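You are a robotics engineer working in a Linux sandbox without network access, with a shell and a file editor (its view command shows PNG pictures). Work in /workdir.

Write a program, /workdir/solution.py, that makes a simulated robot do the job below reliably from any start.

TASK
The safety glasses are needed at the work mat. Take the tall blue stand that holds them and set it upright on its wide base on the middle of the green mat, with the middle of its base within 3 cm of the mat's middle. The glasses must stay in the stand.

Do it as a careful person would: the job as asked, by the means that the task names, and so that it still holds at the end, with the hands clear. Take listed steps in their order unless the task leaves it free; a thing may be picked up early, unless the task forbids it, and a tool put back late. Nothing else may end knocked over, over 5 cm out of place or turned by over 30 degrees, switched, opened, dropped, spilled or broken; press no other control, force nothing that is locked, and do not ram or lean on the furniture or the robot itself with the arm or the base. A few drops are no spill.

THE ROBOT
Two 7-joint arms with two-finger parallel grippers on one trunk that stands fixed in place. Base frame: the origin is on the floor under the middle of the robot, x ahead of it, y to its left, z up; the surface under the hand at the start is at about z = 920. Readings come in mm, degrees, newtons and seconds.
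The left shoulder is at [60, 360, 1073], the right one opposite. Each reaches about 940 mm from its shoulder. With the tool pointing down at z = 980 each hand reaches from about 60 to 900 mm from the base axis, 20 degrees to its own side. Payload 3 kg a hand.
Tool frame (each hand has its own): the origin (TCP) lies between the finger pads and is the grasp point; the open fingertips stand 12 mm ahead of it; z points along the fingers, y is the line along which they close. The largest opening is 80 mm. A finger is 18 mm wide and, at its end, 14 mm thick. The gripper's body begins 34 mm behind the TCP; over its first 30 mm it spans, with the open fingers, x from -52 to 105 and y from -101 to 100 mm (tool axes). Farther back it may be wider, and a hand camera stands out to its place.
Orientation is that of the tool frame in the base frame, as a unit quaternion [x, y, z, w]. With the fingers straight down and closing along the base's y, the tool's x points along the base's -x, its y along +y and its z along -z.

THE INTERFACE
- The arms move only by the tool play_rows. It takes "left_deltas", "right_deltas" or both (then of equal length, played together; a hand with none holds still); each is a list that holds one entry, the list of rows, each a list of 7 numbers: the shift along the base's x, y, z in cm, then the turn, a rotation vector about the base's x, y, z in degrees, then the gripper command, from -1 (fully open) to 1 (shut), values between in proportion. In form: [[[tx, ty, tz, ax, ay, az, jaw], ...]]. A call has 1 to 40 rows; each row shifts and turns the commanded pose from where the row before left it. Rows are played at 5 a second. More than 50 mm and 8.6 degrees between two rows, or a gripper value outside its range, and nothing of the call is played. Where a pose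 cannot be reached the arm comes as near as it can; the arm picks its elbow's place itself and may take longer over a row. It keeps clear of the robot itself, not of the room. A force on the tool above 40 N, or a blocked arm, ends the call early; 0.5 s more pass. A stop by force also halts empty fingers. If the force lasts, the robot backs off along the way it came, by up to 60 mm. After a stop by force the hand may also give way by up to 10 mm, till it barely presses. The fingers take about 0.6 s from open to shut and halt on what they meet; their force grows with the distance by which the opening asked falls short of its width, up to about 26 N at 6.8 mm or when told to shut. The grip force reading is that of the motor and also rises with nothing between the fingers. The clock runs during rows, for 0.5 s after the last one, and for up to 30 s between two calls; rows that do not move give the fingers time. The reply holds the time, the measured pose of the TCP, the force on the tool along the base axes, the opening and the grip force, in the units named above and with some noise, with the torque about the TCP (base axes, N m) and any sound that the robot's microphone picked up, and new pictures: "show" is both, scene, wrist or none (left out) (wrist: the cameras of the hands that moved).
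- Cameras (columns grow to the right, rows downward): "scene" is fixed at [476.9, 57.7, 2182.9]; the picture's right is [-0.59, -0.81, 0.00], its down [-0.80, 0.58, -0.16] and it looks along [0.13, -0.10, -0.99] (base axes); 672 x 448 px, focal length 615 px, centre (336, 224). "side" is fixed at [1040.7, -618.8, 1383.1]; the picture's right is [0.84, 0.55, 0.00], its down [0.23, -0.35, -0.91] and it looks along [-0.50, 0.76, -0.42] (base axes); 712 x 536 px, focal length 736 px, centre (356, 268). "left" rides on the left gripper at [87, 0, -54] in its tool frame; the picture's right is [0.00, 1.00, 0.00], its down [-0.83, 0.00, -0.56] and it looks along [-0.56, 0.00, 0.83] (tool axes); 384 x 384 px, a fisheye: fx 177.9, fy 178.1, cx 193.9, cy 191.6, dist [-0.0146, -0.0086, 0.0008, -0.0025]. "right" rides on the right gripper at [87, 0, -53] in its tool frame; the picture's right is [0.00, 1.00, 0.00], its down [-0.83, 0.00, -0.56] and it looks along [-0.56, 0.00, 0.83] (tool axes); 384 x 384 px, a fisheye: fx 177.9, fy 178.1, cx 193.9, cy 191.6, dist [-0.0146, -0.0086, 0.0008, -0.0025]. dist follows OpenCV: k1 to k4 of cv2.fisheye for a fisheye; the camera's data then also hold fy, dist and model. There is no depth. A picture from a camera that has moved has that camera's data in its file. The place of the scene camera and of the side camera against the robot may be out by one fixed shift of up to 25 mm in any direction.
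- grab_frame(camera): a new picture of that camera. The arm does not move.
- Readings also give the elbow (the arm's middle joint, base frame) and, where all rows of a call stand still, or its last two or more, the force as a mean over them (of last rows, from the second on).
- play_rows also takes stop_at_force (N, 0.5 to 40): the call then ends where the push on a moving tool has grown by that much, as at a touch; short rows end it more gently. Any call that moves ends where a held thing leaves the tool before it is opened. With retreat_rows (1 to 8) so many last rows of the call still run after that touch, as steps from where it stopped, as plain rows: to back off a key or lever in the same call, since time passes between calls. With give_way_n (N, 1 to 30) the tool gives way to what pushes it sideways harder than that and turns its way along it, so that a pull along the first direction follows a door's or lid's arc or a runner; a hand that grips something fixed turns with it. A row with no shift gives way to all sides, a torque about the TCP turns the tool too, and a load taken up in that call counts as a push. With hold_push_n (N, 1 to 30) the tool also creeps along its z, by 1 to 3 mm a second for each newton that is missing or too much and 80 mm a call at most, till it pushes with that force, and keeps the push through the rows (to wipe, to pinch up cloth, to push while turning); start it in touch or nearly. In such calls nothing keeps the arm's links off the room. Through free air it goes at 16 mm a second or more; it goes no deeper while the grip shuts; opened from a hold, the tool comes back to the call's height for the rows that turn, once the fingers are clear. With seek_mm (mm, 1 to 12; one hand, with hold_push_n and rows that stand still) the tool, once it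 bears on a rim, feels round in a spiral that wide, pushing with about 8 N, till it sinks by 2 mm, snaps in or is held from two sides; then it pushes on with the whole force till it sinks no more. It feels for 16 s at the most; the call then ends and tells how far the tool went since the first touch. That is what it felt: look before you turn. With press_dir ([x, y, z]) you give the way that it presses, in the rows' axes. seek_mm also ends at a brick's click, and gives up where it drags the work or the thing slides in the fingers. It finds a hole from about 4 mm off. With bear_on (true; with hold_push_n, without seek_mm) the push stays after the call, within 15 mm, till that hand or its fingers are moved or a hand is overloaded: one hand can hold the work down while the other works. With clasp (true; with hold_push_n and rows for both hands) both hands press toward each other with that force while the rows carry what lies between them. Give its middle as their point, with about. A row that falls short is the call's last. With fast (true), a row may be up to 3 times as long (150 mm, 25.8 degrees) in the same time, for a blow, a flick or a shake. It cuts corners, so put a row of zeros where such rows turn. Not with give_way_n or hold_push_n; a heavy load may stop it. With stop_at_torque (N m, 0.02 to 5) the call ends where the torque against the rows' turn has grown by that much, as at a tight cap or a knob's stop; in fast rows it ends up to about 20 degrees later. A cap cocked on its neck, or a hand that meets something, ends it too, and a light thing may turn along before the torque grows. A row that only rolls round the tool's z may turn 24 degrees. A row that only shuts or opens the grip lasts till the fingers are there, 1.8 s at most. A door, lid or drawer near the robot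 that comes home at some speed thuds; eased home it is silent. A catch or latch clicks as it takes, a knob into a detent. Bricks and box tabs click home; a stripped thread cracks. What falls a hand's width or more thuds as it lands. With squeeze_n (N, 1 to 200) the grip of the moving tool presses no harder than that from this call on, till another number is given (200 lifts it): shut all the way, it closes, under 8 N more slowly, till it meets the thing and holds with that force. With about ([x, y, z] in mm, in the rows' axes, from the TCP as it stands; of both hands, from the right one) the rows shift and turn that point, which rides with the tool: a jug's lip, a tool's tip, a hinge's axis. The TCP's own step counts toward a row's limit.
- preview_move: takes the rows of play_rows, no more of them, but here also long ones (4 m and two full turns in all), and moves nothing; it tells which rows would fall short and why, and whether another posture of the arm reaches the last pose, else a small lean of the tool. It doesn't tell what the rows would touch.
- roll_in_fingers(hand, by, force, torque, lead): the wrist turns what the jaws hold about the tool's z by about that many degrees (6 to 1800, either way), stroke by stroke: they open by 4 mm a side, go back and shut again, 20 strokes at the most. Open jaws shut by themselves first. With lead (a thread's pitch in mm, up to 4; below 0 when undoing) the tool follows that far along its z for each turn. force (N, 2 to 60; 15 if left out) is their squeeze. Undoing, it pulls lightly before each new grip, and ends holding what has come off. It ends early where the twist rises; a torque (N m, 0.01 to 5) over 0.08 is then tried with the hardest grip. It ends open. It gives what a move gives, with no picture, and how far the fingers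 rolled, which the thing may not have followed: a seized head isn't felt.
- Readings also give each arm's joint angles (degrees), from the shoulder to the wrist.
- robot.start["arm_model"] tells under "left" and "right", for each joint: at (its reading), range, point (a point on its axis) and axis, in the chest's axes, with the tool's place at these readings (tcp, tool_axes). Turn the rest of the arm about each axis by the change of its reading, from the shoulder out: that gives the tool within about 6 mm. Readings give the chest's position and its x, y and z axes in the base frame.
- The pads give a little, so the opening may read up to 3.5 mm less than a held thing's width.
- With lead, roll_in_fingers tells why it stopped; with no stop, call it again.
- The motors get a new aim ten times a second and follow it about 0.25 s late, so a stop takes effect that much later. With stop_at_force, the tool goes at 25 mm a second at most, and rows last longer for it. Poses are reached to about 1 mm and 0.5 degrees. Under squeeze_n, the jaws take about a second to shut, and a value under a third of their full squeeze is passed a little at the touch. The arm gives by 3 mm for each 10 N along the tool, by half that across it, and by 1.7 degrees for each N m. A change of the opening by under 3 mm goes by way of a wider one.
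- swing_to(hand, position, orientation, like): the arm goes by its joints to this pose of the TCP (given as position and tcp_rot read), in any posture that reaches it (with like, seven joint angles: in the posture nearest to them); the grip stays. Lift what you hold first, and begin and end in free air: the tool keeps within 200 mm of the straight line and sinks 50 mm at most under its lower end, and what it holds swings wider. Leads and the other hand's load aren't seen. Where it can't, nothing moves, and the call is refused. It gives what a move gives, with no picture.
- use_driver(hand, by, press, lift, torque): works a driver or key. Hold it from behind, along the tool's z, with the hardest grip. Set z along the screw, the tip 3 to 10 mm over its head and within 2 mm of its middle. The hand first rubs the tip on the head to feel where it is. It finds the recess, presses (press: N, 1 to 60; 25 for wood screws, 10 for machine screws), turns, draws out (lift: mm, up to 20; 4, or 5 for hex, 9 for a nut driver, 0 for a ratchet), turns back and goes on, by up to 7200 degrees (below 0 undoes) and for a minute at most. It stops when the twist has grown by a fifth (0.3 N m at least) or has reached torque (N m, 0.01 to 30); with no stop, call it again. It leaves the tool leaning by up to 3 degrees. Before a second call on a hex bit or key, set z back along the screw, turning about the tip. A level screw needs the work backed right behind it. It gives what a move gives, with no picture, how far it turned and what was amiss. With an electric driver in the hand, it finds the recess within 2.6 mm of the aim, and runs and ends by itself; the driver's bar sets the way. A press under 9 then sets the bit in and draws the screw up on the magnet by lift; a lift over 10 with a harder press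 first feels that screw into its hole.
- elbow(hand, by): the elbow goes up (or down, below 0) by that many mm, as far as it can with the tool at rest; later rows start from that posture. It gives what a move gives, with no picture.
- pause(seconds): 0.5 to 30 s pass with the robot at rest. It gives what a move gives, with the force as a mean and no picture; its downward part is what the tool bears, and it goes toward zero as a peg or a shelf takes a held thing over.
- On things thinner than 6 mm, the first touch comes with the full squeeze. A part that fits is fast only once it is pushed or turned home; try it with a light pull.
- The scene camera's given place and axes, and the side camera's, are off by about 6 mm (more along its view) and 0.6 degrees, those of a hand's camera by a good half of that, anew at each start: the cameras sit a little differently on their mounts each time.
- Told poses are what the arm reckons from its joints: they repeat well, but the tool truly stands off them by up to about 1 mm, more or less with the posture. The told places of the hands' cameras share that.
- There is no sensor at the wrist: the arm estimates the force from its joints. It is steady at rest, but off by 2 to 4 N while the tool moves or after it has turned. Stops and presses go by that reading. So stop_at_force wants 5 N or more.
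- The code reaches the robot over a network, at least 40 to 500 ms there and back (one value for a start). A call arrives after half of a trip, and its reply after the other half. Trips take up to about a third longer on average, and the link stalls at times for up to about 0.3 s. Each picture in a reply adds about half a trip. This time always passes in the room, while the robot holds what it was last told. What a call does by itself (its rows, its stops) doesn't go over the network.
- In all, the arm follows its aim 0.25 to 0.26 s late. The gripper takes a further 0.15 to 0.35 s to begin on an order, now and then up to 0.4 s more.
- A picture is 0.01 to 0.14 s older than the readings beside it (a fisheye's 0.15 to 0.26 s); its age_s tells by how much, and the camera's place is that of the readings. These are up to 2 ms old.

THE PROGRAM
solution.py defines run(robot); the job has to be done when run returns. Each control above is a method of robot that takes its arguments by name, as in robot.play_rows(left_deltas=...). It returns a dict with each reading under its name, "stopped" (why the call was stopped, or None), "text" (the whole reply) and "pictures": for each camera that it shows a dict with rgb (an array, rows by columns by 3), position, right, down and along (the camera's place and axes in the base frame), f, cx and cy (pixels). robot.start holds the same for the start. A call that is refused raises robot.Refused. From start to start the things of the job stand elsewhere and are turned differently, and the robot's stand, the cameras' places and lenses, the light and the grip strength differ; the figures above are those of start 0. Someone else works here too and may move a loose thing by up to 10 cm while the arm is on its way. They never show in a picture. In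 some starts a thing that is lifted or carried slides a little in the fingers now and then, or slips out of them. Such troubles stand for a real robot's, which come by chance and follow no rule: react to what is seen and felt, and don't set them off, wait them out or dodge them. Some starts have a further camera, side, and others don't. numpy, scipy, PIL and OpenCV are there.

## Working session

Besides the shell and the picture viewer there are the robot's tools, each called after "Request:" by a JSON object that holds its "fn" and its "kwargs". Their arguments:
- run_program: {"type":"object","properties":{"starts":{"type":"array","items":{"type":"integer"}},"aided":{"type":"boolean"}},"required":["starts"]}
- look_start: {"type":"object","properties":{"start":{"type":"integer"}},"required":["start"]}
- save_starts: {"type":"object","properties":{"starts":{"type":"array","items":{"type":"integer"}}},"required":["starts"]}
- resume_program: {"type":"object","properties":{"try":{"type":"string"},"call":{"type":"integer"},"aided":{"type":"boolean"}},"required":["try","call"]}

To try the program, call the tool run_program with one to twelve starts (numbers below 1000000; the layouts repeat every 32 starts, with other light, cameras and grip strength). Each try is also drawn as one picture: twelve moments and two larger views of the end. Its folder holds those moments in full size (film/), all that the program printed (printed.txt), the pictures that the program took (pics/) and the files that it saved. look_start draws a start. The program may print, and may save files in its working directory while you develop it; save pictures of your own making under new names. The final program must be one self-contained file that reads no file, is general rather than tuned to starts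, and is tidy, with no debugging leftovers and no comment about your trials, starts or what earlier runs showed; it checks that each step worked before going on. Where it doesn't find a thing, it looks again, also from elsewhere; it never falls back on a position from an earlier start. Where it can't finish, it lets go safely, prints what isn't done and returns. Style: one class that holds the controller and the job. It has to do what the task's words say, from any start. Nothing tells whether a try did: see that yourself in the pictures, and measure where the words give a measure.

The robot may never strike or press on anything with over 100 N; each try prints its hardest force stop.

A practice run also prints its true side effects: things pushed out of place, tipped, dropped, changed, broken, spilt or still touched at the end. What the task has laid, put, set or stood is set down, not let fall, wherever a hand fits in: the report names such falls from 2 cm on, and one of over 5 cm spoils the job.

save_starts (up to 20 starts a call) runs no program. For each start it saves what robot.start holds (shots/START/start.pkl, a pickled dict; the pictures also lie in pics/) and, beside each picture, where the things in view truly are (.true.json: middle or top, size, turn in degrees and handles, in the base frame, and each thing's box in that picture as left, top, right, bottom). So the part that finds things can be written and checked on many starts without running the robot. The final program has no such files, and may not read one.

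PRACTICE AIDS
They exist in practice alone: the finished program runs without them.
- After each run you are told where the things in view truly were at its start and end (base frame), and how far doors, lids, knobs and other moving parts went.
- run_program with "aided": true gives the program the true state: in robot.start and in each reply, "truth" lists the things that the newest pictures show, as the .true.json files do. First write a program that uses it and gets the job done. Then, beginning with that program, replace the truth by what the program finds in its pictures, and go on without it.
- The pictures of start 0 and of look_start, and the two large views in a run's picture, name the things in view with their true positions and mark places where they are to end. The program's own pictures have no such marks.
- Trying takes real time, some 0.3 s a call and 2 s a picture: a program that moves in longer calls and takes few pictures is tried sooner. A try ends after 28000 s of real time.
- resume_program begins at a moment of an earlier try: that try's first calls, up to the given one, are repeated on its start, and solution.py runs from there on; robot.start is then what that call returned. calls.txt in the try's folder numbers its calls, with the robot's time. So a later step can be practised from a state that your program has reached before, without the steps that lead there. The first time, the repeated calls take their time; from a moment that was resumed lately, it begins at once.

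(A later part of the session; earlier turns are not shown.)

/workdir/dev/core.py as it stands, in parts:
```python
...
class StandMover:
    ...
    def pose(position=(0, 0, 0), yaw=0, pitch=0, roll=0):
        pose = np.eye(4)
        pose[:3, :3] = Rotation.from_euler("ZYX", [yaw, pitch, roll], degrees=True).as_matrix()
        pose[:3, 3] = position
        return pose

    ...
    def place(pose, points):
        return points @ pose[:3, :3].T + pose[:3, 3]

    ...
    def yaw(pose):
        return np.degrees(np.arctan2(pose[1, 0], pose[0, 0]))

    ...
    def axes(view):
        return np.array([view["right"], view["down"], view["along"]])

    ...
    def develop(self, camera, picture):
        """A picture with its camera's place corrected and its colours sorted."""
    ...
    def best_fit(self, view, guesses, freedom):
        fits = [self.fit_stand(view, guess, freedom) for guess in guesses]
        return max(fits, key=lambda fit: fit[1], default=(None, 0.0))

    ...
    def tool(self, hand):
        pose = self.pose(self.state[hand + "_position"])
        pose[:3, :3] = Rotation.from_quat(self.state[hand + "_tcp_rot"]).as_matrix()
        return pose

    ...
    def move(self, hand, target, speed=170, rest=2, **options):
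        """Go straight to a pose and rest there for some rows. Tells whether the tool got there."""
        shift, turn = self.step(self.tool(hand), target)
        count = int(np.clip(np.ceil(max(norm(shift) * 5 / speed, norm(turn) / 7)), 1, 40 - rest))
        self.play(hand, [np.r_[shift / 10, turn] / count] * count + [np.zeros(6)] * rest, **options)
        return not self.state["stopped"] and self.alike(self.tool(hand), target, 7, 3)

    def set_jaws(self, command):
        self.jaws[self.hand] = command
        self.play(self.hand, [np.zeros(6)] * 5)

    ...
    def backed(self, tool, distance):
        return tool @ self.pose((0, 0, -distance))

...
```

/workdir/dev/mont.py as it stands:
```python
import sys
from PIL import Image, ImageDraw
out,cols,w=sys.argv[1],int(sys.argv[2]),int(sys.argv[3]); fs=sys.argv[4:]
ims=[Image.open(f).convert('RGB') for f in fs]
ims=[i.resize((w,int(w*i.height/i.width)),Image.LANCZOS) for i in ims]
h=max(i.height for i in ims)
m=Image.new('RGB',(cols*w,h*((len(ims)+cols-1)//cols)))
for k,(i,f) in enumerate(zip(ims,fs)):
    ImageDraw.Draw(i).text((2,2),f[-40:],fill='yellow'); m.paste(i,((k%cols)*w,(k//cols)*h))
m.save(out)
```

Request:
{"fn": "run_program", "kwargs": {"starts": [20,21,22,23,24,25,26,27,28,29,30,31], "aided": false}}

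```text
start 20: the program ran to its end; ended at 73 s after 80 calls; force stops 0; side effects: none; picture: runs/009_start20/film.png
truly, at the start (base frame, mm): glasses stand middle [773.0, 246.0, 1010.0], turned -90.0 degrees; silicone mat middle [636.0, -202.0, 921.0], its own corners [[485.0, 13.0, 921.0], [485.0, -412.0, 921.0], [784.0, -416.0, 921.0], [783.0, 9.0, 921.0]], 100% lying open; safety glasses middle [767.0, 234.0, 996.0], turned -90.0 degrees; safety glasses right arm middle [771.0, 225.0, 995.0], turned to 0.0 degrees (shut 0.0, open 90.0); safety glasses left arm middle [777.0, 225.0, 997.0], turned to 0.0 degrees (shut 0.0, open 90.0)
truly, at the end (base frame, mm): glasses stand middle [636.0, -208.0, 1012.0], turned -115.0 degrees; silicone mat middle [636.0, -202.0, 921.0], its own corners [[485.0, 13.0, 921.0], [485.0, -412.0, 921.0], [784.0, -416.0, 921.0], [783.0, 9.0, 921.0]], 100% lying open; safety glasses middle [626.0, -216.0, 998.0], turned -115.0 degrees; safety glasses right arm middle [625.0, -226.0, 997.0], turned to 0.0 degrees (shut 0.0, open 90.0); safety glasses left arm middle [631.0, -229.0, 998.0], turned to 0.0 degrees (shut 0.0, open 90.0)
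truly, parts that move: safety glasses right arm turns from 0 (shut) to 90 (open) degrees: 0 at the start, 0 to 0 on the way, 0 at the end; safety glasses left arm turns from 0 (shut) to 90 (open) degrees: 0 at the start, 0 to 0 on the way, 0 at the end; filament printer stop button slides from 0 (shut) to 2 (open) mm: -0 at the start, -0 to -0 on the way, -0 at the end
The stand is upright on the mat, 3 mm from its middle as measured.
Done: the glasses are in it and the hands are clear.

start 21: the program ran to its end; ended at 105 s after 118 calls; force stops 0; side effects: none; picture: runs/009_start21/film.png
truly, at the start (base frame, mm): glasses stand middle [709.0, 148.0, 1010.0], turned -90.0 degrees; silicone mat middle [636.0, -252.0, 921.0], its own corners [[485.0, -37.0, 921.0], [485.0, -462.0, 921.0], [784.0, -466.0, 921.0], [783.0, -41.0, 921.0]], 100% lying open; safety glasses middle [703.0, 136.0, 996.0], turned -90.0 degrees; safety glasses left arm middle [713.0, 127.0, 997.0], turned to 0.0 degrees (shut 0.0, open 90.0); safety glasses right arm middle [707.0, 127.0, 995.0], turned to 0.0 degrees (shut 0.0, open 90.0)
truly, at the end (base frame, mm): glasses stand middle [636.0, -252.0, 1012.0], turned -115.0 degrees; silicone mat middle [636.0, -252.0, 921.0], its own corners [[485.0, -37.0, 921.0], [485.0, -462.0, 921.0], [784.0, -466.0, 921.0], [783.0, -41.0, 921.0]], 100% lying open; safety glasses middle [628.0, -264.0, 998.0], turned -122.0 degrees; safety glasses right arm middle [627.0, -273.0, 997.0], turned to 0.0 degrees (shut 0.0, open 90.0); safety glasses left arm middle [632.0, -277.0, 998.0], turned to 0.0 degrees (shut 0.0, open 90.0)
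truly, parts that move: safety glasses left arm turns from 0 (shut) to 90 (open) degrees: 0 at the start, 0 to 0 on the way, 0 at the end; safety glasses right arm turns from 0 (shut) to 90 (open) degrees: 0 at the start, 0 to 0 on the way, 0 at the end
The stand slipped or was held up; setting it down to grip it anew.
The stand slipped or was held up; setting it down to grip it anew.
The stand is upright on the mat, 3 mm from its middle as measured.
Done: the glasses are in it and the hands are clear.

start 22: the program ran to its end; ended at 130 s after 146 calls; force stops 0; side effects: none; picture: runs/009_start22/film.png
truly, at the start (base frame, mm): glasses stand middle [773.0, 209.0, 1010.0], turned -90.0 degrees; silicone mat middle [636.0, -252.0, 921.0], its own corners [[485.0, -37.0, 921.0], [485.0, -462.0, 921.0], [784.0, -466.0, 921.0], [783.0, -41.0, 921.0]], 100% lying open; safety glasses middle [767.0, 197.0, 996.0], turned -90.0 degrees; safety glasses right arm middle [771.0, 188.0, 995.0], turned to 0.0 degrees (shut 0.0, open 90.0); safety glasses left arm middle [777.0, 188.0, 997.0], turned to 0.0 degrees (shut 0.0, open 90.0)
truly, at the end (base frame, mm): glasses stand middle [636.0, -249.0, 1012.0], turned -116.0 degrees; silicone mat middle [636.0, -252.0, 921.0], its own corners [[485.0, -37.0, 921.0], [485.0, -462.0, 921.0], [784.0, -466.0, 921.0], [783.0, -41.0, 921.0]], 100% lying open; safety glasses middle [624.0, -258.0, 998.0], turned -115.0 degrees; safety glasses right arm middle [624.0, -267.0, 997.0], turned to 0.0 degrees (shut 0.0, open 90.0); safety glasses left arm middle [630.0, -270.0, 998.0], turned to 0.1 degrees (shut 0.0, open 90.0)
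truly, parts that move: safety glasses right arm turns from 0 (shut) to 90 (open) degrees: 0 at the start, 0 to 0 on the way, 0 at the end; safety glasses left arm turns from 0 (shut) to 90 (open) degrees: 0 at the start, 0 to 0.1 on the way, 0.1 at the end; filament printer stop button slides from 0 (shut) to 2 (open) mm: -0 at the start, -0 to -0 on the way, -0 at the end
The stand slipped or was held up; setting it down to grip it anew.
The stand slipped or was held up; setting it down to grip it anew.
The stand slipped or was held up; setting it down to grip it anew.
The stand is upright on the mat, 0 mm from its middle as measured.
Done: the glasses are in it and the hands are clear.

start 23: the program ran to its end; ended at 64 s after 78 calls; force stops 0; side effects: none; picture: runs/009_start23/film.png
truly, at the start (base frame, mm): glasses stand middle [892.0, 148.0, 1010.0], turned -90.0 degrees; silicone mat middle [636.0, -252.0, 921.0], its own corners [[485.0, -37.0, 921.0], [485.0, -462.0, 921.0], [784.0, -466.0, 921.0], [783.0, -41.0, 921.0]], 100% lying open; safety glasses middle [886.0, 136.0, 996.0], turned -90.0 degrees; safety glasses right arm middle [890.0, 127.0, 995.0], turned to 0.0 degrees (shut 0.0, open 90.0); safety glasses left arm middle [896.0, 127.0, 997.0], turned to 0.0 degrees (shut 0.0, open 90.0)
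truly, at the end (base frame, mm): glasses stand middle [643.0, -244.0, 1012.0], turned -115.0 degrees; silicone mat middle [636.0, -252.0, 921.0], its own corners [[485.0, -37.0, 921.0], [485.0, -462.0, 921.0], [784.0, -466.0, 921.0], [783.0, -41.0, 921.0]], 100% lying open; safety glasses middle [632.0, -253.0, 998.0], turned -115.0 degrees; safety glasses right arm middle [632.0, -262.0, 997.0], turned to 0.0 degrees (shut 0.0, open 90.0); safety glasses left arm middle [638.0, -265.0, 998.0], turned to 0.0 degrees (shut 0.0, open 90.0)
truly, parts that move: safety glasses right arm turns from 0 (shut) to 90 (open) degrees: 0 at the start, 0 to 0 on the way, 0 at the end; safety glasses left arm turns from 0 (shut) to 90 (open) degrees: 0 at the start, 0 to 0 on the way, 0 at the end
The stand is upright on the mat, 2 mm from its middle as measured.
Done: the glasses are in it and the hands are clear.

start 24: the program ran to its end; ended at 93 s after 70 calls; force stops 0; side effects: none; picture: runs/009_start24/film.png
truly, at the start (base frame, mm): glasses stand middle [773.0, 141.0, 1010.0], turned -90.0 degrees; silicone mat middle [636.0, -202.0, 921.0], its own corners [[485.0, 13.0, 921.0], [485.0, -412.0, 921.0], [784.0, -416.0, 921.0], [783.0, 9.0, 921.0]], 100% lying open; safety glasses middle [767.0, 129.0, 996.0], turned -90.0 degrees; safety glasses right arm middle [771.0, 120.0, 995.0], turned to 0.0 degrees (shut 0.0, open 90.0); safety glasses left arm middle [777.0, 120.0, 997.0], turned to 0.0 degrees (shut 0.0, open 90.0)
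truly, at the end (base frame, mm): glasses stand middle [640.0, -200.0, 1012.0], turned -115.0 degrees; silicone mat middle [636.0, -202.0, 921.0], its own corners [[485.0, 13.0, 921.0], [485.0, -412.0, 921.0], [784.0, -416.0, 921.0], [783.0, 9.0, 921.0]], 100% lying open; safety glasses middle [630.0, -209.0, 998.0], turned -115.0 degrees; safety glasses right arm middle [630.0, -219.0, 997.0], turned to 0.0 degrees (shut 0.0, open 90.0); safety glasses left arm middle [635.0, -221.0, 998.0], turned to 0.0 degrees (shut 0.0, open 90.0)
truly, parts that move: safety glasses right arm turns from 0 (shut) to 90 (open) degrees: 0 at the start, 0 to 0 on the way, 0 at the end; safety glasses left arm turns from 0 (shut) to 90 (open) degrees: 0 at the start, 0 to 0 on the way, 0 at the end
The stand is upright on the mat, 2 mm from its middle as measured.
Done: the glasses are in it and the hands are clear.

start 25: the program ran to its end; ended at 89 s after 76 calls; force stops 0; side effects: none; picture: runs/009_start25/film.png
truly, at the start (base frame, mm): glasses stand middle [787.0, 198.0, 1010.0], turned -90.0 degrees; silicone mat middle [586.0, -202.0, 921.0], its own corners [[435.0, 13.0, 921.0], [435.0, -412.0, 921.0], [734.0, -416.0, 921.0], [733.0, 9.0, 921.0]], 100% lying open; safety glasses middle [781.0, 186.0, 996.0], turned -90.0 degrees; safety glasses right arm middle [785.0, 177.0, 995.0], turned to 0.0 degrees (shut 0.0, open 90.0); safety glasses left arm middle [791.0, 177.0, 997.0], turned to 0.0 degrees (shut 0.0, open 90.0)
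truly, at the end (base frame, mm): glasses stand middle [590.0, -201.0, 1012.0], turned -115.0 degrees; silicone mat middle [586.0, -202.0, 921.0], its own corners [[435.0, 13.0, 921.0], [435.0, -412.0, 921.0], [734.0, -416.0, 921.0], [733.0, 9.0, 921.0]], 100% lying open; safety glasses middle [580.0, -210.0, 998.0], turned -115.0 degrees; safety glasses right arm middle [580.0, -219.0, 997.0], turned to 0.0 degrees (shut 0.0, open 90.0); safety glasses left arm middle [586.0, -222.0, 998.0], turned to 0.0 degrees (shut 0.0, open 90.0)
truly, parts that move: safety glasses right arm turns from 0 (shut) to 90 (open) degrees: 0 at the start, 0 to 0 on the way, 0 at the end; safety glasses left arm turns from 0 (shut) to 90 (open) degrees: 0 at the start, 0 to 0 on the way, 0 at the end
The stand is upright on the mat, 1 mm from its middle as measured.
Done: the glasses are in it and the hands are clear.

start 26: the program ran to its end; ended at 84 s after 82 calls; force stops 0; side effects: none; picture: runs/009_start26/film.png
truly, at the start (base frame, mm): glasses stand middle [823.0, 290.0, 1010.0], turned -90.0 degrees; silicone mat middle [686.0, -202.0, 921.0], its own corners [[535.0, 13.0, 921.0], [535.0, -412.0, 921.0], [834.0, -416.0, 921.0], [833.0, 9.0, 921.0]], 100% lying open; safety glasses middle [817.0, 278.0, 996.0], turned -90.0 degrees; safety glasses right arm middle [821.0, 269.0, 995.0], turned to 0.0 degrees (shut 0.0, open 90.0); safety glasses left arm middle [827.0, 269.0, 997.0], turned to 0.0 degrees (shut 0.0, open 90.0)
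truly, at the end (base frame, mm): glasses stand middle [696.0, -197.0, 1012.0], turned -118.0 degrees; silicone mat middle [686.0, -203.0, 921.0], its own corners [[535.0, 13.0, 921.0], [535.0, -412.0, 921.0], [834.0, -416.0, 921.0], [833.0, 9.0, 921.0]], 100% lying open; safety glasses middle [685.0, -206.0, 998.0], turned -120.0 degrees; safety glasses right arm middle [684.0, -216.0, 997.0], turned to 0.0 degrees (shut 0.0, open 90.0); safety glasses left arm middle [689.0, -219.0, 998.0], turned to 0.0 degrees (shut 0.0, open 90.0)
truly, parts that move: safety glasses right arm turns from 0 (shut) to 90 (open) degrees: 0 at the start, 0 to 0 on the way, 0 at the end; safety glasses left arm turns from 0 (shut) to 90 (open) degrees: 0 at the start, 0 to 0 on the way, 0 at the end; filament printer stop button slides from 0 (shut) to 2 (open) mm: -0 at the start, -0 to -0 on the way, -0 at the end; filament printer purge button slides from 0 (shut) to 2 (open) mm: -0 at the start, -0 to -0 on the way, -0 at the end
The stand is upright on the mat, 9 mm from its middle as measured.
Done: the glasses are in it and the hands are clear.

start 27: the program ran to its end; ended at 66 s after 78 calls; force stops 0; side effects: none; picture: runs/009_start27/film.png
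truly, at the start (base frame, mm): glasses stand middle [939.0, 248.0, 1010.0], turned -90.0 degrees; silicone mat middle [686.0, -152.0, 921.0], its own corners [[535.0, 63.0, 921.0], [535.0, -362.0, 921.0], [834.0, -366.0, 921.0], [833.0, 59.0, 921.0]], 100% lying open; filament printer stop button middle [737.0, 734.0, 975.0], slid to -0.0 (shut 0.0, open 2.0)
truly, at the end (base frame, mm): glasses stand middle [686.0, -145.0, 1012.0], turned -116.0 degrees; silicone mat middle [686.0, -152.0, 921.0], its own corners [[535.0, 63.0, 921.0], [535.0, -362.0, 921.0], [834.0, -366.0, 921.0], [833.0, 59.0, 921.0]], 100% lying open; safety glasses middle [676.0, -153.0, 998.0], turned -116.0 degrees; safety glasses right arm middle [676.0, -163.0, 997.0], turned to 0.0 degrees (shut 0.0, open 90.0); safety glasses left arm middle [681.0, -166.0, 998.0], turned to 0.0 degrees (shut 0.0, open 90.0)
truly, parts that move: filament printer stop button slides from 0 (shut) to 2 (open) mm: -0 at the start, -0 to -0 on the way, -0 at the end; safety glasses right arm turns from 0 (shut) to 90 (open) degrees: 0 at the start, 0 to 0 on the way, 0 at the end; safety glasses left arm turns from 0 (shut) to 90 (open) degrees: 0 at the start, 0 to 0 on the way, 0 at the end
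The stand is upright on the mat, 1 mm from its middle as measured.
Done: the glasses are in it and the hands are clear.

start 28: the program ran to its end; ended at 89 s after 76 calls; force stops 0; side effects: none; picture: runs/009_start28/film.png
truly, at the start (base frame, mm): glasses stand middle [778.0, 198.0, 1010.0], turned -90.0 degrees; silicone mat middle [586.0, -202.0, 921.0], its own corners [[435.0, 13.0, 921.0], [435.0, -412.0, 921.0], [734.0, -416.0, 921.0], [733.0, 9.0, 921.0]], 100% lying open; filament printer stop button middle [637.0, 684.0, 975.0], slid to -0.0 (shut 0.0, open 2.0); filament printer purge button middle [635.0, 716.0, 975.0], slid to -0.0 (shut 0.0, open 2.0); filament printer print button middle [633.0, 749.0, 975.0], slid to -0.0 (shut 0.0, open 2.0); filament printer power button middle [631.0, 782.0, 975.0], slid to -0.0 (shut 0.0, open 2.0)
truly, at the end (base frame, mm): glasses stand middle [588.0, -202.0, 1012.0], turned -116.0 degrees; silicone mat middle [586.0, -202.0, 921.0], its own corners [[435.0, 13.0, 921.0], [435.0, -412.0, 921.0], [734.0, -416.0, 921.0], [733.0, 9.0, 921.0]], 100% lying open; safety glasses middle [578.0, -212.0, 998.0], turned -113.0 degrees; safety glasses right arm middle [579.0, -222.0, 997.0], turned to 0.0 degrees (shut 0.0, open 90.0); safety glasses left arm middle [584.0, -224.0, 998.0], turned to 0.0 degrees (shut 0.0, open 90.0)
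truly, parts that move: filament printer stop button slides from 0 (shut) to 2 (open) mm: -0 at the start, -0 to -0 on the way, -0 at the end; filament printer purge button slides from 0 (shut) to 2 (open) mm: -0 at the start, -0 to -0 on the way, -0 at the end; filament printer print button slides from 0 (shut) to 2 (open) mm: -0 at the start, -0 to -0 on the way, -0 at the end; filament printer power button slides from 0 (shut) to 2 (open) mm: -0 at the start, -0 to -0 on the way, -0 at the end; safety glasses right arm turns from 0 (shut) to 90 (open) degrees: 0 at the start, 0 to 0 on the way, 0 at the end; safety glasses left arm turns from 0 (shut) to 90 (open) degrees: 0 at the start, 0 to 0 on the way, 0 at the end
The stand is upright on the mat, 3 mm from its middle as measured.
Done: the glasses are in it and the hands are clear.

start 29: the program ran to its end; ended at 63 s after 72 calls; force stops 0; side effects: none; picture: runs/009_start29/film.png
truly, at the start (base frame, mm): glasses stand middle [647.0, 148.0, 1010.0], turned -90.0 degrees; silicone mat middle [636.0, -252.0, 921.0], its own corners [[485.0, -37.0, 921.0], [485.0, -462.0, 921.0], [784.0, -466.0, 921.0], [783.0, -41.0, 921.0]], 100% lying open; safety glasses middle [641.0, 136.0, 996.0], turned -90.0 degrees; safety glasses left arm middle [651.0, 127.0, 997.0], turned to 0.0 degrees (shut 0.0, open 90.0); safety glasses right arm middle [645.0, 127.0, 995.0], turned to 0.0 degrees (shut 0.0, open 90.0)
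truly, at the end (base frame, mm): glasses stand middle [642.0, -249.0, 1012.0], turned -115.0 degrees; silicone mat middle [636.0, -252.0, 921.0], its own corners [[485.0, -37.0, 921.0], [485.0, -462.0, 921.0], [784.0, -466.0, 921.0], [783.0, -41.0, 921.0]], 100% lying open; safety glasses middle [632.0, -257.0, 998.0], turned -115.0 degrees; safety glasses right arm middle [632.0, -267.0, 997.0], turned to 0.0 degrees (shut 0.0, open 90.0); safety glasses left arm middle [637.0, -270.0, 998.0], turned to 0.0 degrees (shut 0.0, open 90.0)
truly, parts that move: safety glasses left arm turns from 0 (shut) to 90 (open) degrees: 0 at the start, 0 to 0 on the way, 0 at the end; safety glasses right arm turns from 0 (shut) to 90 (open) degrees: 0 at the start, 0 to 0 on the way, 0 at the end
The stand is upright on the mat, 1 mm from its middle as measured.
Done: the glasses are in it and the hands are clear.

start 30: the program ran to its end; ended at 68 s after 74 calls; force stops 0; side effects: none; picture: runs/009_start30/film.png
truly, at the start (base frame, mm): glasses stand middle [542.0, 248.0, 1010.0], turned -90.0 degrees; silicone mat middle [586.0, -152.0, 921.0], its own corners [[435.0, 63.0, 921.0], [435.0, -362.0, 921.0], [734.0, -366.0, 921.0], [733.0, 59.0, 921.0]], 100% lying open; safety glasses middle [536.0, 236.0, 996.0], turned -90.0 degrees; safety glasses left arm middle [546.0, 227.0, 997.0], turned to 0.0 degrees (shut 0.0, open 90.0); safety glasses right arm middle [540.0, 227.0, 995.0], turned to 0.0 degrees (shut 0.0, open 90.0)
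truly, at the end (base frame, mm): glasses stand middle [581.0, -152.0, 1012.0], turned -114.0 degrees; silicone mat middle [586.0, -152.0, 921.0], its own corners [[435.0, 63.0, 921.0], [435.0, -362.0, 921.0], [734.0, -366.0, 921.0], [733.0, 59.0, 921.0]], 100% lying open; safety glasses middle [571.0, -160.0, 998.0], turned -114.0 degrees; safety glasses right arm middle [571.0, -170.0, 997.0], turned to 0.0 degrees (shut 0.0, open 90.0); safety glasses left arm middle [577.0, -172.0, 998.0], turned to 0.0 degrees (shut 0.0, open 90.0)
truly, parts that move: safety glasses left arm turns from 0 (shut) to 90 (open) degrees: 0 at the start, 0 to 0 on the way, 0 at the end; safety glasses right arm turns from 0 (shut) to 90 (open) degrees: 0 at the start, 0 to 0 on the way, 0 at the end
The stand is upright on the mat, 3 mm from its middle as measured.
Done: the glasses are in it and the hands are clear.

start 31: the program ran to its end; ended at 74 s after 76 calls; force stops 0; side effects: none; picture: runs/009_start31/film.png
truly, at the start (base frame, mm): glasses stand middle [886.0, 148.0, 1010.0], turned -90.0 degrees; silicone mat middle [686.0, -252.0, 921.0], its own corners [[535.0, -37.0, 921.0], [535.0, -462.0, 921.0], [834.0, -466.0, 921.0], [833.0, -41.0, 921.0]], 100% lying open; safety glasses middle [880.0, 136.0, 996.0], turned -90.0 degrees; safety glasses right arm middle [884.0, 127.0, 995.0], turned to 0.0 degrees (shut 0.0, open 90.0)
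truly, at the end (base frame, mm): glasses stand middle [688.0, -245.0, 1012.0], turned -115.0 degrees; silicone mat middle [686.0, -252.0, 921.0], its own corners [[535.0, -37.0, 921.0], [535.0, -462.0, 921.0], [834.0, -466.0, 921.0], [833.0, -41.0, 921.0]], 100% lying open; safety glasses middle [678.0, -254.0, 998.0], turned -115.0 degrees; safety glasses right arm middle [678.0, -263.0, 997.0], turned to 0.0 degrees (shut 0.0, open 90.0); safety glasses left arm middle [683.0, -266.0, 998.0], turned to 0.0 degrees (shut 0.0, open 90.0)
truly, parts that move: safety glasses right arm turns from 0 (shut) to 90 (open) degrees: 0 at the start, 0 to 0 on the way, 0 at the end; safety glasses left arm turns from 0 (shut) to 90 (open) degrees: 0 at the start, 0 to 0 on the way, 0 at the end
The stand is upright on the mat, 1 mm from its middle as measured.
Done: the glasses are in it and the hands are clear.
```

```bash
cd /workdir && ls runs/009_start26 runs/009_start26/pics | head -120 | tr '\n' ' '; echo; tail -22 runs/009_start26/calls.txt | cut -c1-260; echo; for s in 21 22 28; do echo == $s; grep -inE 'stop(ped)? |sound|thud|left the|leaves' runs/009_start$s/calls.txt | cut -c1-260; done
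```

```text
runs/009_start26: calls.txt film film.png pics printed.txt solution.py  runs/009_start26/pics: 000_left.json 000_left.png 000_right.json 000_right.png 000_scene.json 000_scene.png 000_side.json 000_side.png 001_scene.json 001_scene.png 002_right.json 002_right.png 003_left.json 003_left.png 004_side.json 004_side.png 008_right.json 008_right.png 009_left.json 009_left.png 011_left.json 011_left.png 014_left.json 014_left.png 016_left.json 016_left.png 017_right.json 017_right.png 018_left.json 018_left.png 023_left.json 023_left.png 025_left.json 025_left.png 028_left.json 028_left.png 030_left.json 030_left.png 032_left.json 032_left.png 035_left.json 035_left.png 037_left.json 037_left.png 039_left.json 039_left.png 042_left.json 042_left.png 044_left.json 044_left.png 046_left.json 046_left.png 049_left.json 049_left.png 051_left.json 051_left.png 053_left.json 053_left.png 056_left.json 056_left.png 058_left.json 058_left.png 060_left.json 060_left.png 063_left.json 063_left.png 065_left.json 065_left.png 067_left.json 067_left.png 070_left.json 070_left.png 072_left.json 072_left.png 074_left.json 074_left.png 077_left.json 077_left.png 079_left.json 079_left.png 081_left.json 081_left.png 084_left.json 084_left.png 086_left.json 086_left.png 087_right.json 087_right.png 090_left.json 090_left.png 094_right.json 094_right.png 095_left.json 095_left.png 096_left.json 096_left.png 
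61 60.9 s play_rows
62 61.2 s grab_frame
63 62.8 s play_rows
64 63.0 s grab_frame
65 64.6 s play_rows
66 64.8 s grab_frame
67 66.4 s play_rows
68 66.6 s grab_frame
69 68.2 s play_rows
70 68.4 s grab_frame
71 70.0 s play_rows
72 70.2 s grab_frame
73 71.9 s play_rows
74 72.0 s grab_frame
75 72.5 s grab_frame
76 76.1 s play_rows
77 76.3 s grab_frame
78 78.7 s play_rows
79 81.8 s play_rows
80 82.0 s grab_frame
81 82.3 s grab_frame
82 83.5 s grab_frame

== 21
== 22
== 28
```

View /workdir/runs/009_start22/film.png

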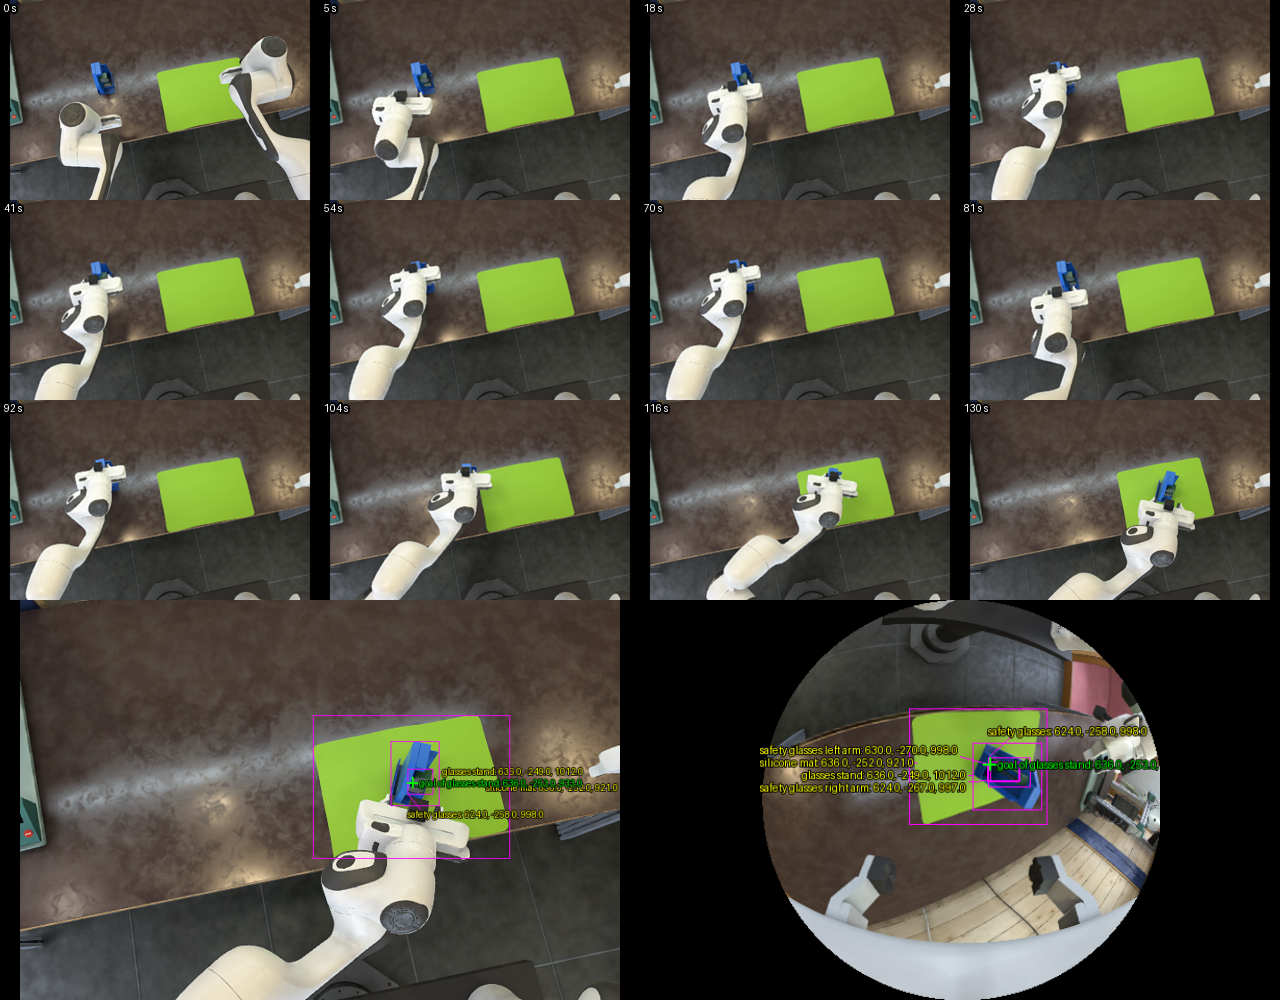

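View /workdir/runs/009_start26/film.png

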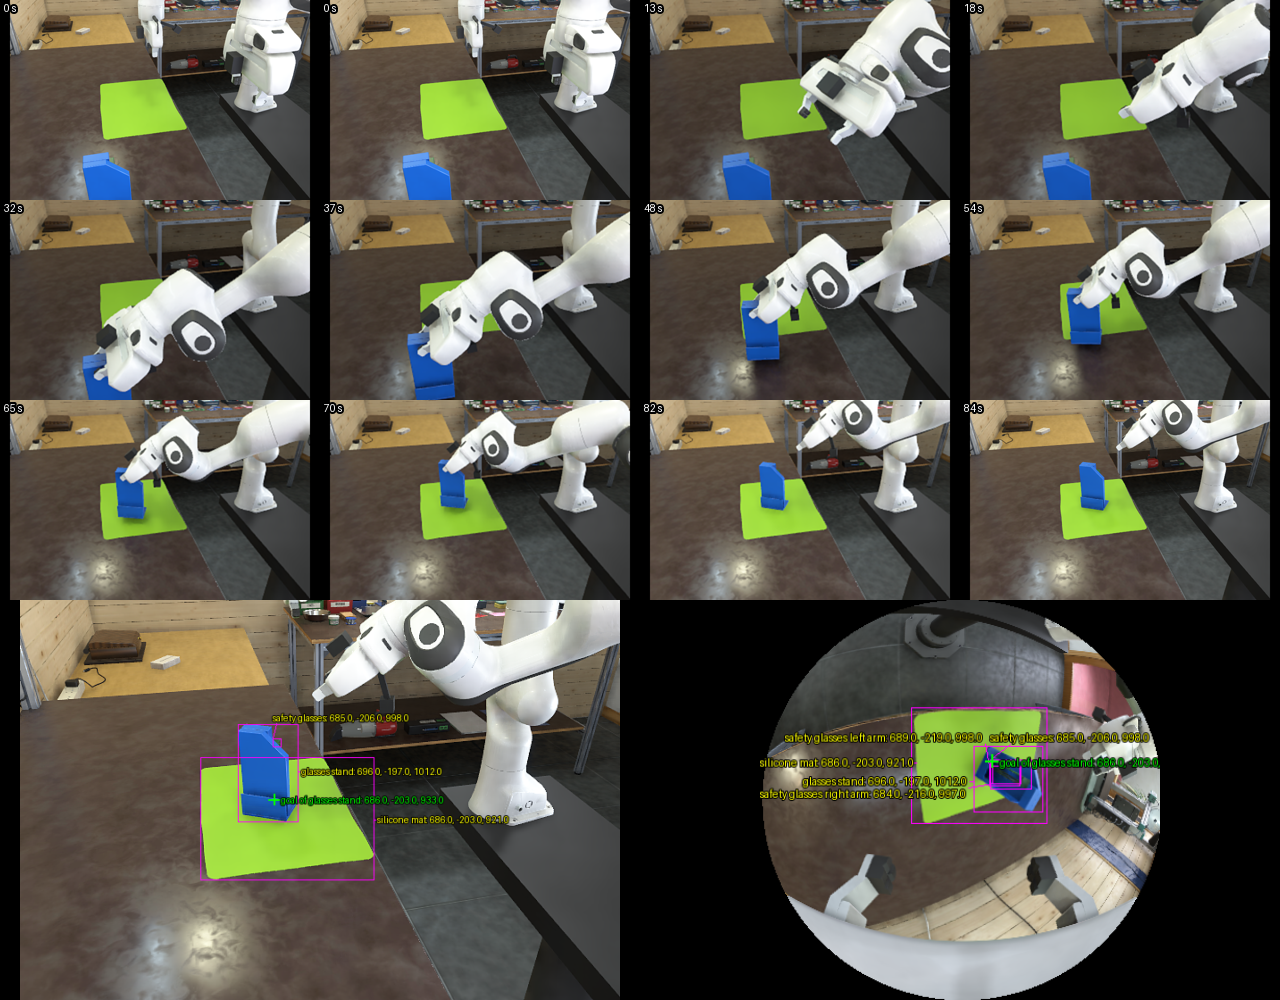

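```bash
cd /workdir && cat > dev/t10.py <<'E'
import sys,glob,pickle,json; sys.path.insert(0,'dev')
from core import *
np.set_printoptions(precision=1,suppress=True,linewidth=200)
class Rb: pass
rb=Rb(); rb.start=pickle.load(open('shots/0/start.pkl','rb')); m=StandMover(rb); m.hand='left'
d=sys.argv[1]; cur=m.pose((float(sys.argv[2]),float(sys.argv[3]),920)); last=None
for f in sorted(glob.glob(d+'/pics/*_left.json'))[6:]:
    p={k:(np.array(v) if isinstance(v,list) else v) for k,v in json.load(open(f)).items()}
    p['rgb']=cv2.imread(f[:-4]+'png')[...,::-1]
    v=m.develop('left',p)
    gs=[m.pose((*(cur[:2,3]+s),z),m.yaw(cur)) for s in ([0,0],[-6,-24]) for z in (920,940)]
    cur,sc=m.best_fit(v,gs,(30,30,20,10,10,3))
    rel=m.axes(v)@(m.place(cur,m.BLOCK_POINT)-v['position'])
    if last is None or norm(rel-last)>2: print(f[-13:-10],'%.2f'%sc,cur[:3,3],Rotation.from_matrix(cur[:3,:3]).as_euler('ZYX',degrees=True),'block in cam',rel)
    last=rel
E
cat runs/009_start26/pics/090_left.json | tr -d '\n ' | cut -c1-500; echo; python3 dev/t10.py runs/009_start26 823 290; echo; python3 dev/t10.py runs/009_start21 709 148; echo; python3 dev/t10.py runs/009_start22 773 209; echo;  python3 dev/t10.py runs/009_start28 778 198
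```

```text
{"position":[621.3,-159.1,1057.7],"right":[0.4235,0.9059,0.0016],"down":[0.0908,-0.0443,0.9949],"along":[0.9014,-0.4212,-0.101],"f":177.9,"cx":193.9,"cy":191.6,"fy":178.1,"dist":[-0.0146,-0.0086,0.0008,-0.0025],"model":"fisheye","age_s":0.225}

018 0.96 [817.1 297.3 922.5] [-0.   3.2  0.1] block in cam [109.7 -69.5 234.2]
023 0.96 [814.6 294.  922.8] [-0.  3. -0.] block in cam [  1.5 -53.  231.8]
025 0.96 [815.8 293.8 922.5] [0.1 1.4 0. ] block in cam [  2.1 -22.5 182.7]
028 0.97 [816.2 293.5 922.6] [0.2 0.6 0. ] block in cam [  1.3   0.7 148.7]
030 0.85 [816.8 293.7 922.5] [ 0.4 -0.2  0.2] block in cam [  1.6  22.  117. ]
032 0.83 [817.5 292.7 923.1] [-0.9  0.2 -0.1] block in cam [ 0.9 43.1 86.2]
035 0.85 [817.5 292.8 923.5] [-1.2  0.2 -0.8] block in cam [ 3.1 43.2 86.3]
095 0.94 [ 691.5 -190.8  924.1] [-28.2   1.6  -0.1] block in cam [  8.2 -52.5 230. ]

018 0.97 [712.7 141.9 922.4] [-0.2  0.9  0. ] block in cam [104.3 -67.1 224.2]
022 0.96 [712.4 145.8 923.8] [-0.8  2.9  0.1] block in cam [  0.4 -49.3 245.4]
025 0.96 [713.8 146.7 922.8] [-0.7  1.2  0.1] block in cam [  1.7 -20.8 195.4]
027 0.94 [714.4 147.  921.9] [-0.3 -0.4  0.2] block in cam [  1.5   1.6 158.1]
029 0.81 [714.1 147.2 921.9] [-0.3 -0.8  0.3] block in cam [  0.9  22.2 127. ]
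032 0.79 [714.  147.1 921.8] [-1.4 -0.3  0.2] block in cam [ 0.9 43.3 97.3]
034 0.78 [714.  146.  922.2] [-1.8 -0.3  0.5] block in cam [-1.5 43.7 97.2]
039 0.73 [715.  123.2 920.6] [-0.8 -0.5  0.7] block in cam [ -0.2  21.6 104.5]
046 0.97 [715.4 120.6 923.2] [-2.6  3.6  0.1] block in cam [ -0.9 -70.  257.9]
050 0.95 [713.9 120.8 924.5] [-2.4  3.9  0.2] block in cam [  1.3 -49.9 244.7]
052 0.95 [716.4 120.6 923. ] [-2.6  1.   0.1] block in cam [  0.8 -20.8 195.3]
055 0.94 [716.7 121.2 922.6] [-2.3  0.2  0.2] block in cam [  1.9   2.3 159.7]
057 0.81 [716.8 121.6 921.9] [-2.2 -0.6  0.3] block in cam [  0.9  21.6 127.2]
059 0.80 [716.8 121.2 921.9] [-2.9 -0.4  0.3] block in cam [ 0.1 43.5 97. ]
066 0.74 [715.8  95.4 920.1] [-4.2 -0.5 -0. ] block in cam [ -0.5  22.5 103.2]
073 0.94 [712.3  94.8 923.9] [-4.7  7.3  0.1] block in cam [ -1.  -70.1 262.3]
078 0.95 [714.   95.4 923.8] [-4.   3.3  0.3] block in cam [  0.8 -50.1 243.3]
080 0.96 [715.4  95.2 922.7] [-4.   1.2  0.2] block in cam [  2.  -20.5 195.1]
082 0.96 [716.1  95.1 922.2] [-3.8 -0.4  0.3] block in cam [  0.7   1.9 159. ]
085 0.75 [716.   95.7 921.6] [-3.  -1.   0.3] block in cam [  0.9  22.2 125.9]
087 0.79 [716.1  95.7 921.8] [-4.3 -0.3  0.3] block in cam [ 1.6 43.2 97.3]
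089 0.80 [715.5  93.1 921.9] [-4.9 -0.3  0.2] block in cam [-1.3 43.2 96.9]
112 0.77 [ 663.8 -110.8  932.6] [-7.9 14.7 -4.3] block in cam [ 23.1  27.1 129.5]
114 0.78 [ 652.5 -132.   931.8] [-7.1 16.  -3.5] block in cam [ 22.9  26.1 125.9]
119 0.78 [ 655.6 -186.4  941.7] [-21.9  -0.8  -0.1] block in cam [-1.2 43.2 96.3]
134 0.95 [ 640.7 -255.7  924.3] [-25.7   0.9   0.1] block in cam [ -1.5 -50.4 242.3]
135 0.96 [ 639.  -254.8  925.3] [-25.7   2.8   0.1] block in cam [ -1.4 -49.6 246.1]

018 0.97 [773.3 205.1 923.3] [-0.2  3.   0.3] block in cam [107.4 -69.2 230.7]
022 0.88 [772.9 207.9 925.3] [0.4 4.3 0.5] block in cam [ -1.3 -48.7 245.8]
025 0.97 [775.6 207.  923.6] [-0.1  0.8  0.1] block in cam [ -2.2 -19.4 193.6]
027 0.97 [775.8 206.8 923.3] [-0.1  0.2  0.2] block in cam [ -2.2   2.5 158.7]
029 0.91 [776.5 207.3 922.7] [ 0.3 -1.1  0.3] block in cam [ -1.6  22.2 126.2]
032 0.84 [775.9 206.8 923.2] [-0.6 -0.   0.3] block in cam [-2.2 44.2 97.3]
036 0.82 [778.8 207.2 922.1] [ 0.1 -0.6  0.3] block in cam [ -2.   23.1 100.4]
044 0.88 [775.3 206.9 925.2] [0.6 5.9 0.4] block in cam [ -2.5 -63.4 254.3]
048 0.91 [776.1 206.9 924.8] [0.4 3.5 0.3] block in cam [ -0.6 -50.  243.7]
050 0.96 [778.6 206.3 923.3] [0.1 0.8 0.3] block in cam [ -3.  -19.6 194.4]
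053 0.97 [778.5 205.8 923.4] [ 0.2 -0.   0.2] block in cam [ -1.4   2.4 157.7]
055 0.94 [779.1 206.4 922.8] [ 0.5 -0.9  0.3] block in cam [ -1.6  22.8 126.1]
057 0.84 [778.3 206.  923. ] [-0.2 -0.   0.3] block in cam [-2.4 44.  96.6]
062 0.88 [781.4 206.7 925.8] [-0.2 -0.6  0.6] block in cam [ -2.7  26.9 100.2]
069 0.93 [781.7 206.7 923.4] [0.6 1.8 0.4] block in cam [ -1.  -67.3 246.3]
074 0.91 [778.4 206.3 925. ] [0.3 4.5 0.3] block in cam [ -1.7 -49.  246.3]
076 0.96 [780.4 206.1 923.7] [0.3 1.1 0.2] block in cam [ -2.9 -20.1 193.1]
078 0.97 [781.  206.1 923.3] [0.4 0.  0.2] block in cam [ -0.9   2.6 159.3]
081 0.91 [781.5 206.3 922.7] [ 0.6 -0.9  0.3] block in cam [ -2.4  22.7 126.1]
083 0.84 [780.9 205.3 923. ] [-0.6  0.2  0.3] block in cam [-3.9 44.5 97.5]
090 0.81 [778.9 183.1 922.7] [-1.3 -0.5  0.3] block in cam [ -2.4  22.9 102.4]
097 0.95 [775.6 183.2 924.8] [-1.4  5.7  0.1] block in cam [ -1.6 -71.  258.3]
102 0.92 [777.1 183.6 924. ] [-1.   3.2  0.3] block in cam [ -1.3 -49.8 244. ]
104 0.96 [778.2 183.2 923.7] [-1.4  0.8  0.2] block in cam [ -2.5 -20.8 192.8]
106 0.97 [778.4 183.  923.4] [-1.3  0.   0.2] block in cam [ -1.7   2.6 158.5]
109 0.92 [778.7 183.2 923. ] [-1.  -1.1  0.3] block in cam [ -2.1  22.5 125.7]
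111 0.84 [778.3 182.9 923.1] [-1.7 -0.   0.3] block in cam [-3.  44.2 96.8]
140 0.83 [691.1 -65.9 938. ] [-9.3 11.3 -3.3] block in cam [ 13.   34.9 120.5]
143 0.80 [689.1 -91.5 942.6] [-15.9  -0.1   0.3] block in cam [-2.3 43.8 96.2]
147 0.82 [ 667.6 -133.3  937.3] [-12.4  11.7  -3. ] block in cam [ 12.9  34.7 119.9]
149 0.80 [ 667.9 -158.7  942.3] [-19.7   0.1   0.6] block in cam [-2.2 43.8 96. ]
166 0.95 [ 637.5 -251.3  925.7] [-25.5   2.6   0.3] block in cam [ -2.6 -50.2 244. ]

018 0.96 [780.1 199.4 920.1] [0.3 1.3 0.5] block in cam [103.7 -69.  228.9]
023 0.96 [776.3 200.7 921.2] [-0.1  4.5  0.2] block in cam [  1.9 -52.8 244.8]
026 0.96 [778.5 200.4 921.1] [-0.1  1.9  0.3] block in cam [  0.3 -23.9 194. ]
028 0.97 [778.5 200.2 920.8] [0.1 0.9 0.3] block in cam [  2.1  -0.3 156.5]
030 0.90 [779.4 200.3 920.6] [0.3 0.1 0.4] block in cam [  1.1  20.1 125.6]
033 0.89 [779.2 199.8 921.1] [-0.6  0.6  0.3] block in cam [ 0.9 42.4 96.6]
083 0.87 [ 590.1 -200.   922.9] [-26.5   0.5   0.3] block in cam [ 0.9 44.4 96.5]
089 0.97 [ 590.1 -200.   922.3] [-26.1   2.6   0.2] block in cam [  0.9 -51.7 243.1]
```

```bash
cd /workdir && sed 's/if last is None or norm(rel-last)>2:/if True:/' dev/t10.py > dev/t11.py && python3 dev/t11.py runs/009_start26 823 290 | sed -n '6,8p;26,40p'; for i in 035 086 090 095; do python3 -c "
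import json;j=json.load(open('runs/009_start26/pics/${i}_left.json'));print('$i',j['position'],j['along'],j['right'])"; done; ls runs/009_start26/film; python3 dev/mont.py pics/c.png 3 420 runs/009_start26/pics/{035,086,090,095}_left.png runs/009_start26/pics/{087,094}_right.png
```

```text
032 0.83 [817.5 292.7 923.1] [-0.9  0.2 -0.1] block in cam [ 0.9 43.1 86.2]
035 0.85 [817.5 292.8 923.5] [-1.2  0.2 -0.8] block in cam [ 3.1 43.2 86.3]
037 0.83 [817.4 292.5 942.6] [-1.5 -0.  -1.1] block in cam [ 3.  43.2 86.3]
079 0.80 [ 707.9 -128.7  942.6] [-22.8  -0.2  -0.6] block in cam [ 2.7 43.3 86.2]
081 0.82 [ 701.1 -151.5  943.6] [-23.6  -0.2  -0.5] block in cam [ 3.  43.2 86. ]
084 0.82 [ 695.  -176.5  943.2] [-25.    0.1  -1.1] block in cam [ 2.9 43.3 86.1]
086 0.83 [ 689.7 -196.6  943. ] [-26.   -0.1  -0.5] block in cam [ 3.1 43.2 85.9]
090 0.83 [ 689.7 -196.9  925.2] [-26.5  -0.   -0.4] block in cam [ 2.9 43.4 86.1]
095 0.94 [ 691.5 -190.8  924.1] [-28.2   1.6  -0.1] block in cam [  8.2 -52.5 230. ]
096 0.94 [ 691.4 -190.9  924. ] [-28.2   1.9  -0.2] block in cam [  8.3 -52.5 230.7]
035 [740.1, 298.4, 1056.2] [0.9946, 0.0079, -0.1033] [-0.0078, 1.0, 0.001]
086 [621.4, -158.7, 1075.6] [0.9011, -0.422, -0.0999] [0.4242, 0.9056, 0.0005]
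090 [621.3, -159.1, 1057.7] [0.9014, -0.4212, -0.101] [0.4235, 0.9059, 0.0016]
095 [503.7, -104.7, 1165.8] [0.9011, -0.422, -0.0995] [0.4243, 0.9056, 0.0016]
00_0s.png
01_0s.png
02_13s.png
03_18s.png
04_32s.png
05_37s.png
06_48s.png
07_54s.png
08_65s.png
09_70s.png
10_82s.png
11_84s.png
```

View /workdir/pics/c.png

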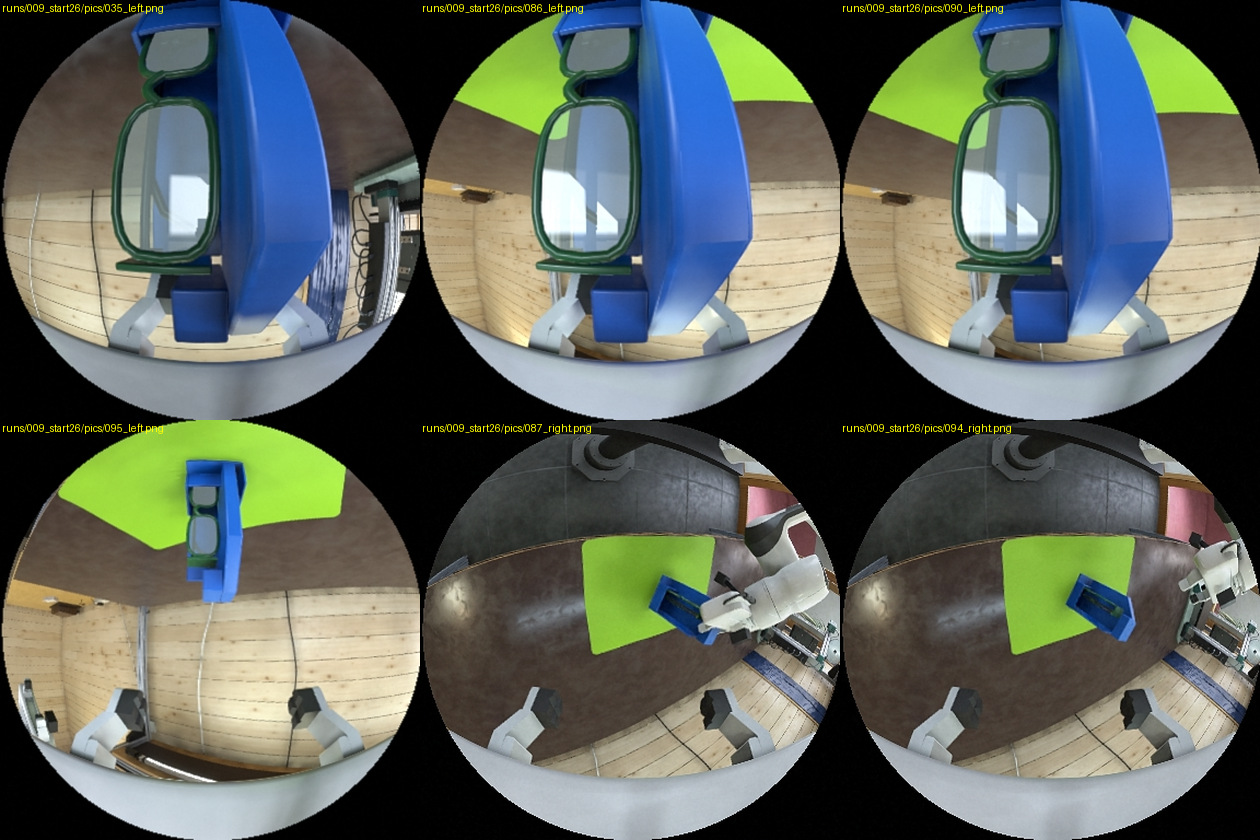

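```bash
cd /workdir && cp solution.py dev/final_v2.py && cat dev/core.py > solution.py && cat >> solution.py <<'E'


def run(robot):
    m = StandMover.__new__(StandMover); m.robot = robot; m.hand = 'left'; m.jaws = {'left': 1, 'right': -1}
    def show(tag):
        r = robot.grab_frame(camera='right'); s = m.state
        t = [t for t in r['truth'] if t['name'] == 'glasses stand'][0]
        print(tag, s['t'], s['left_position'], s['left_force'], s['left_wrist_torque'], s['left_width'], t['centre'], t['yaw'], t['tilt'])
    m.state = robot.pause(seconds=0.5); show('held')
    m.set_jaws(-1); show('open')
    for _ in range(4):
        m.move('left', m.backed(m.tool('left'), 15), speed=90); show('back')
E
```

```text
(no output)
```

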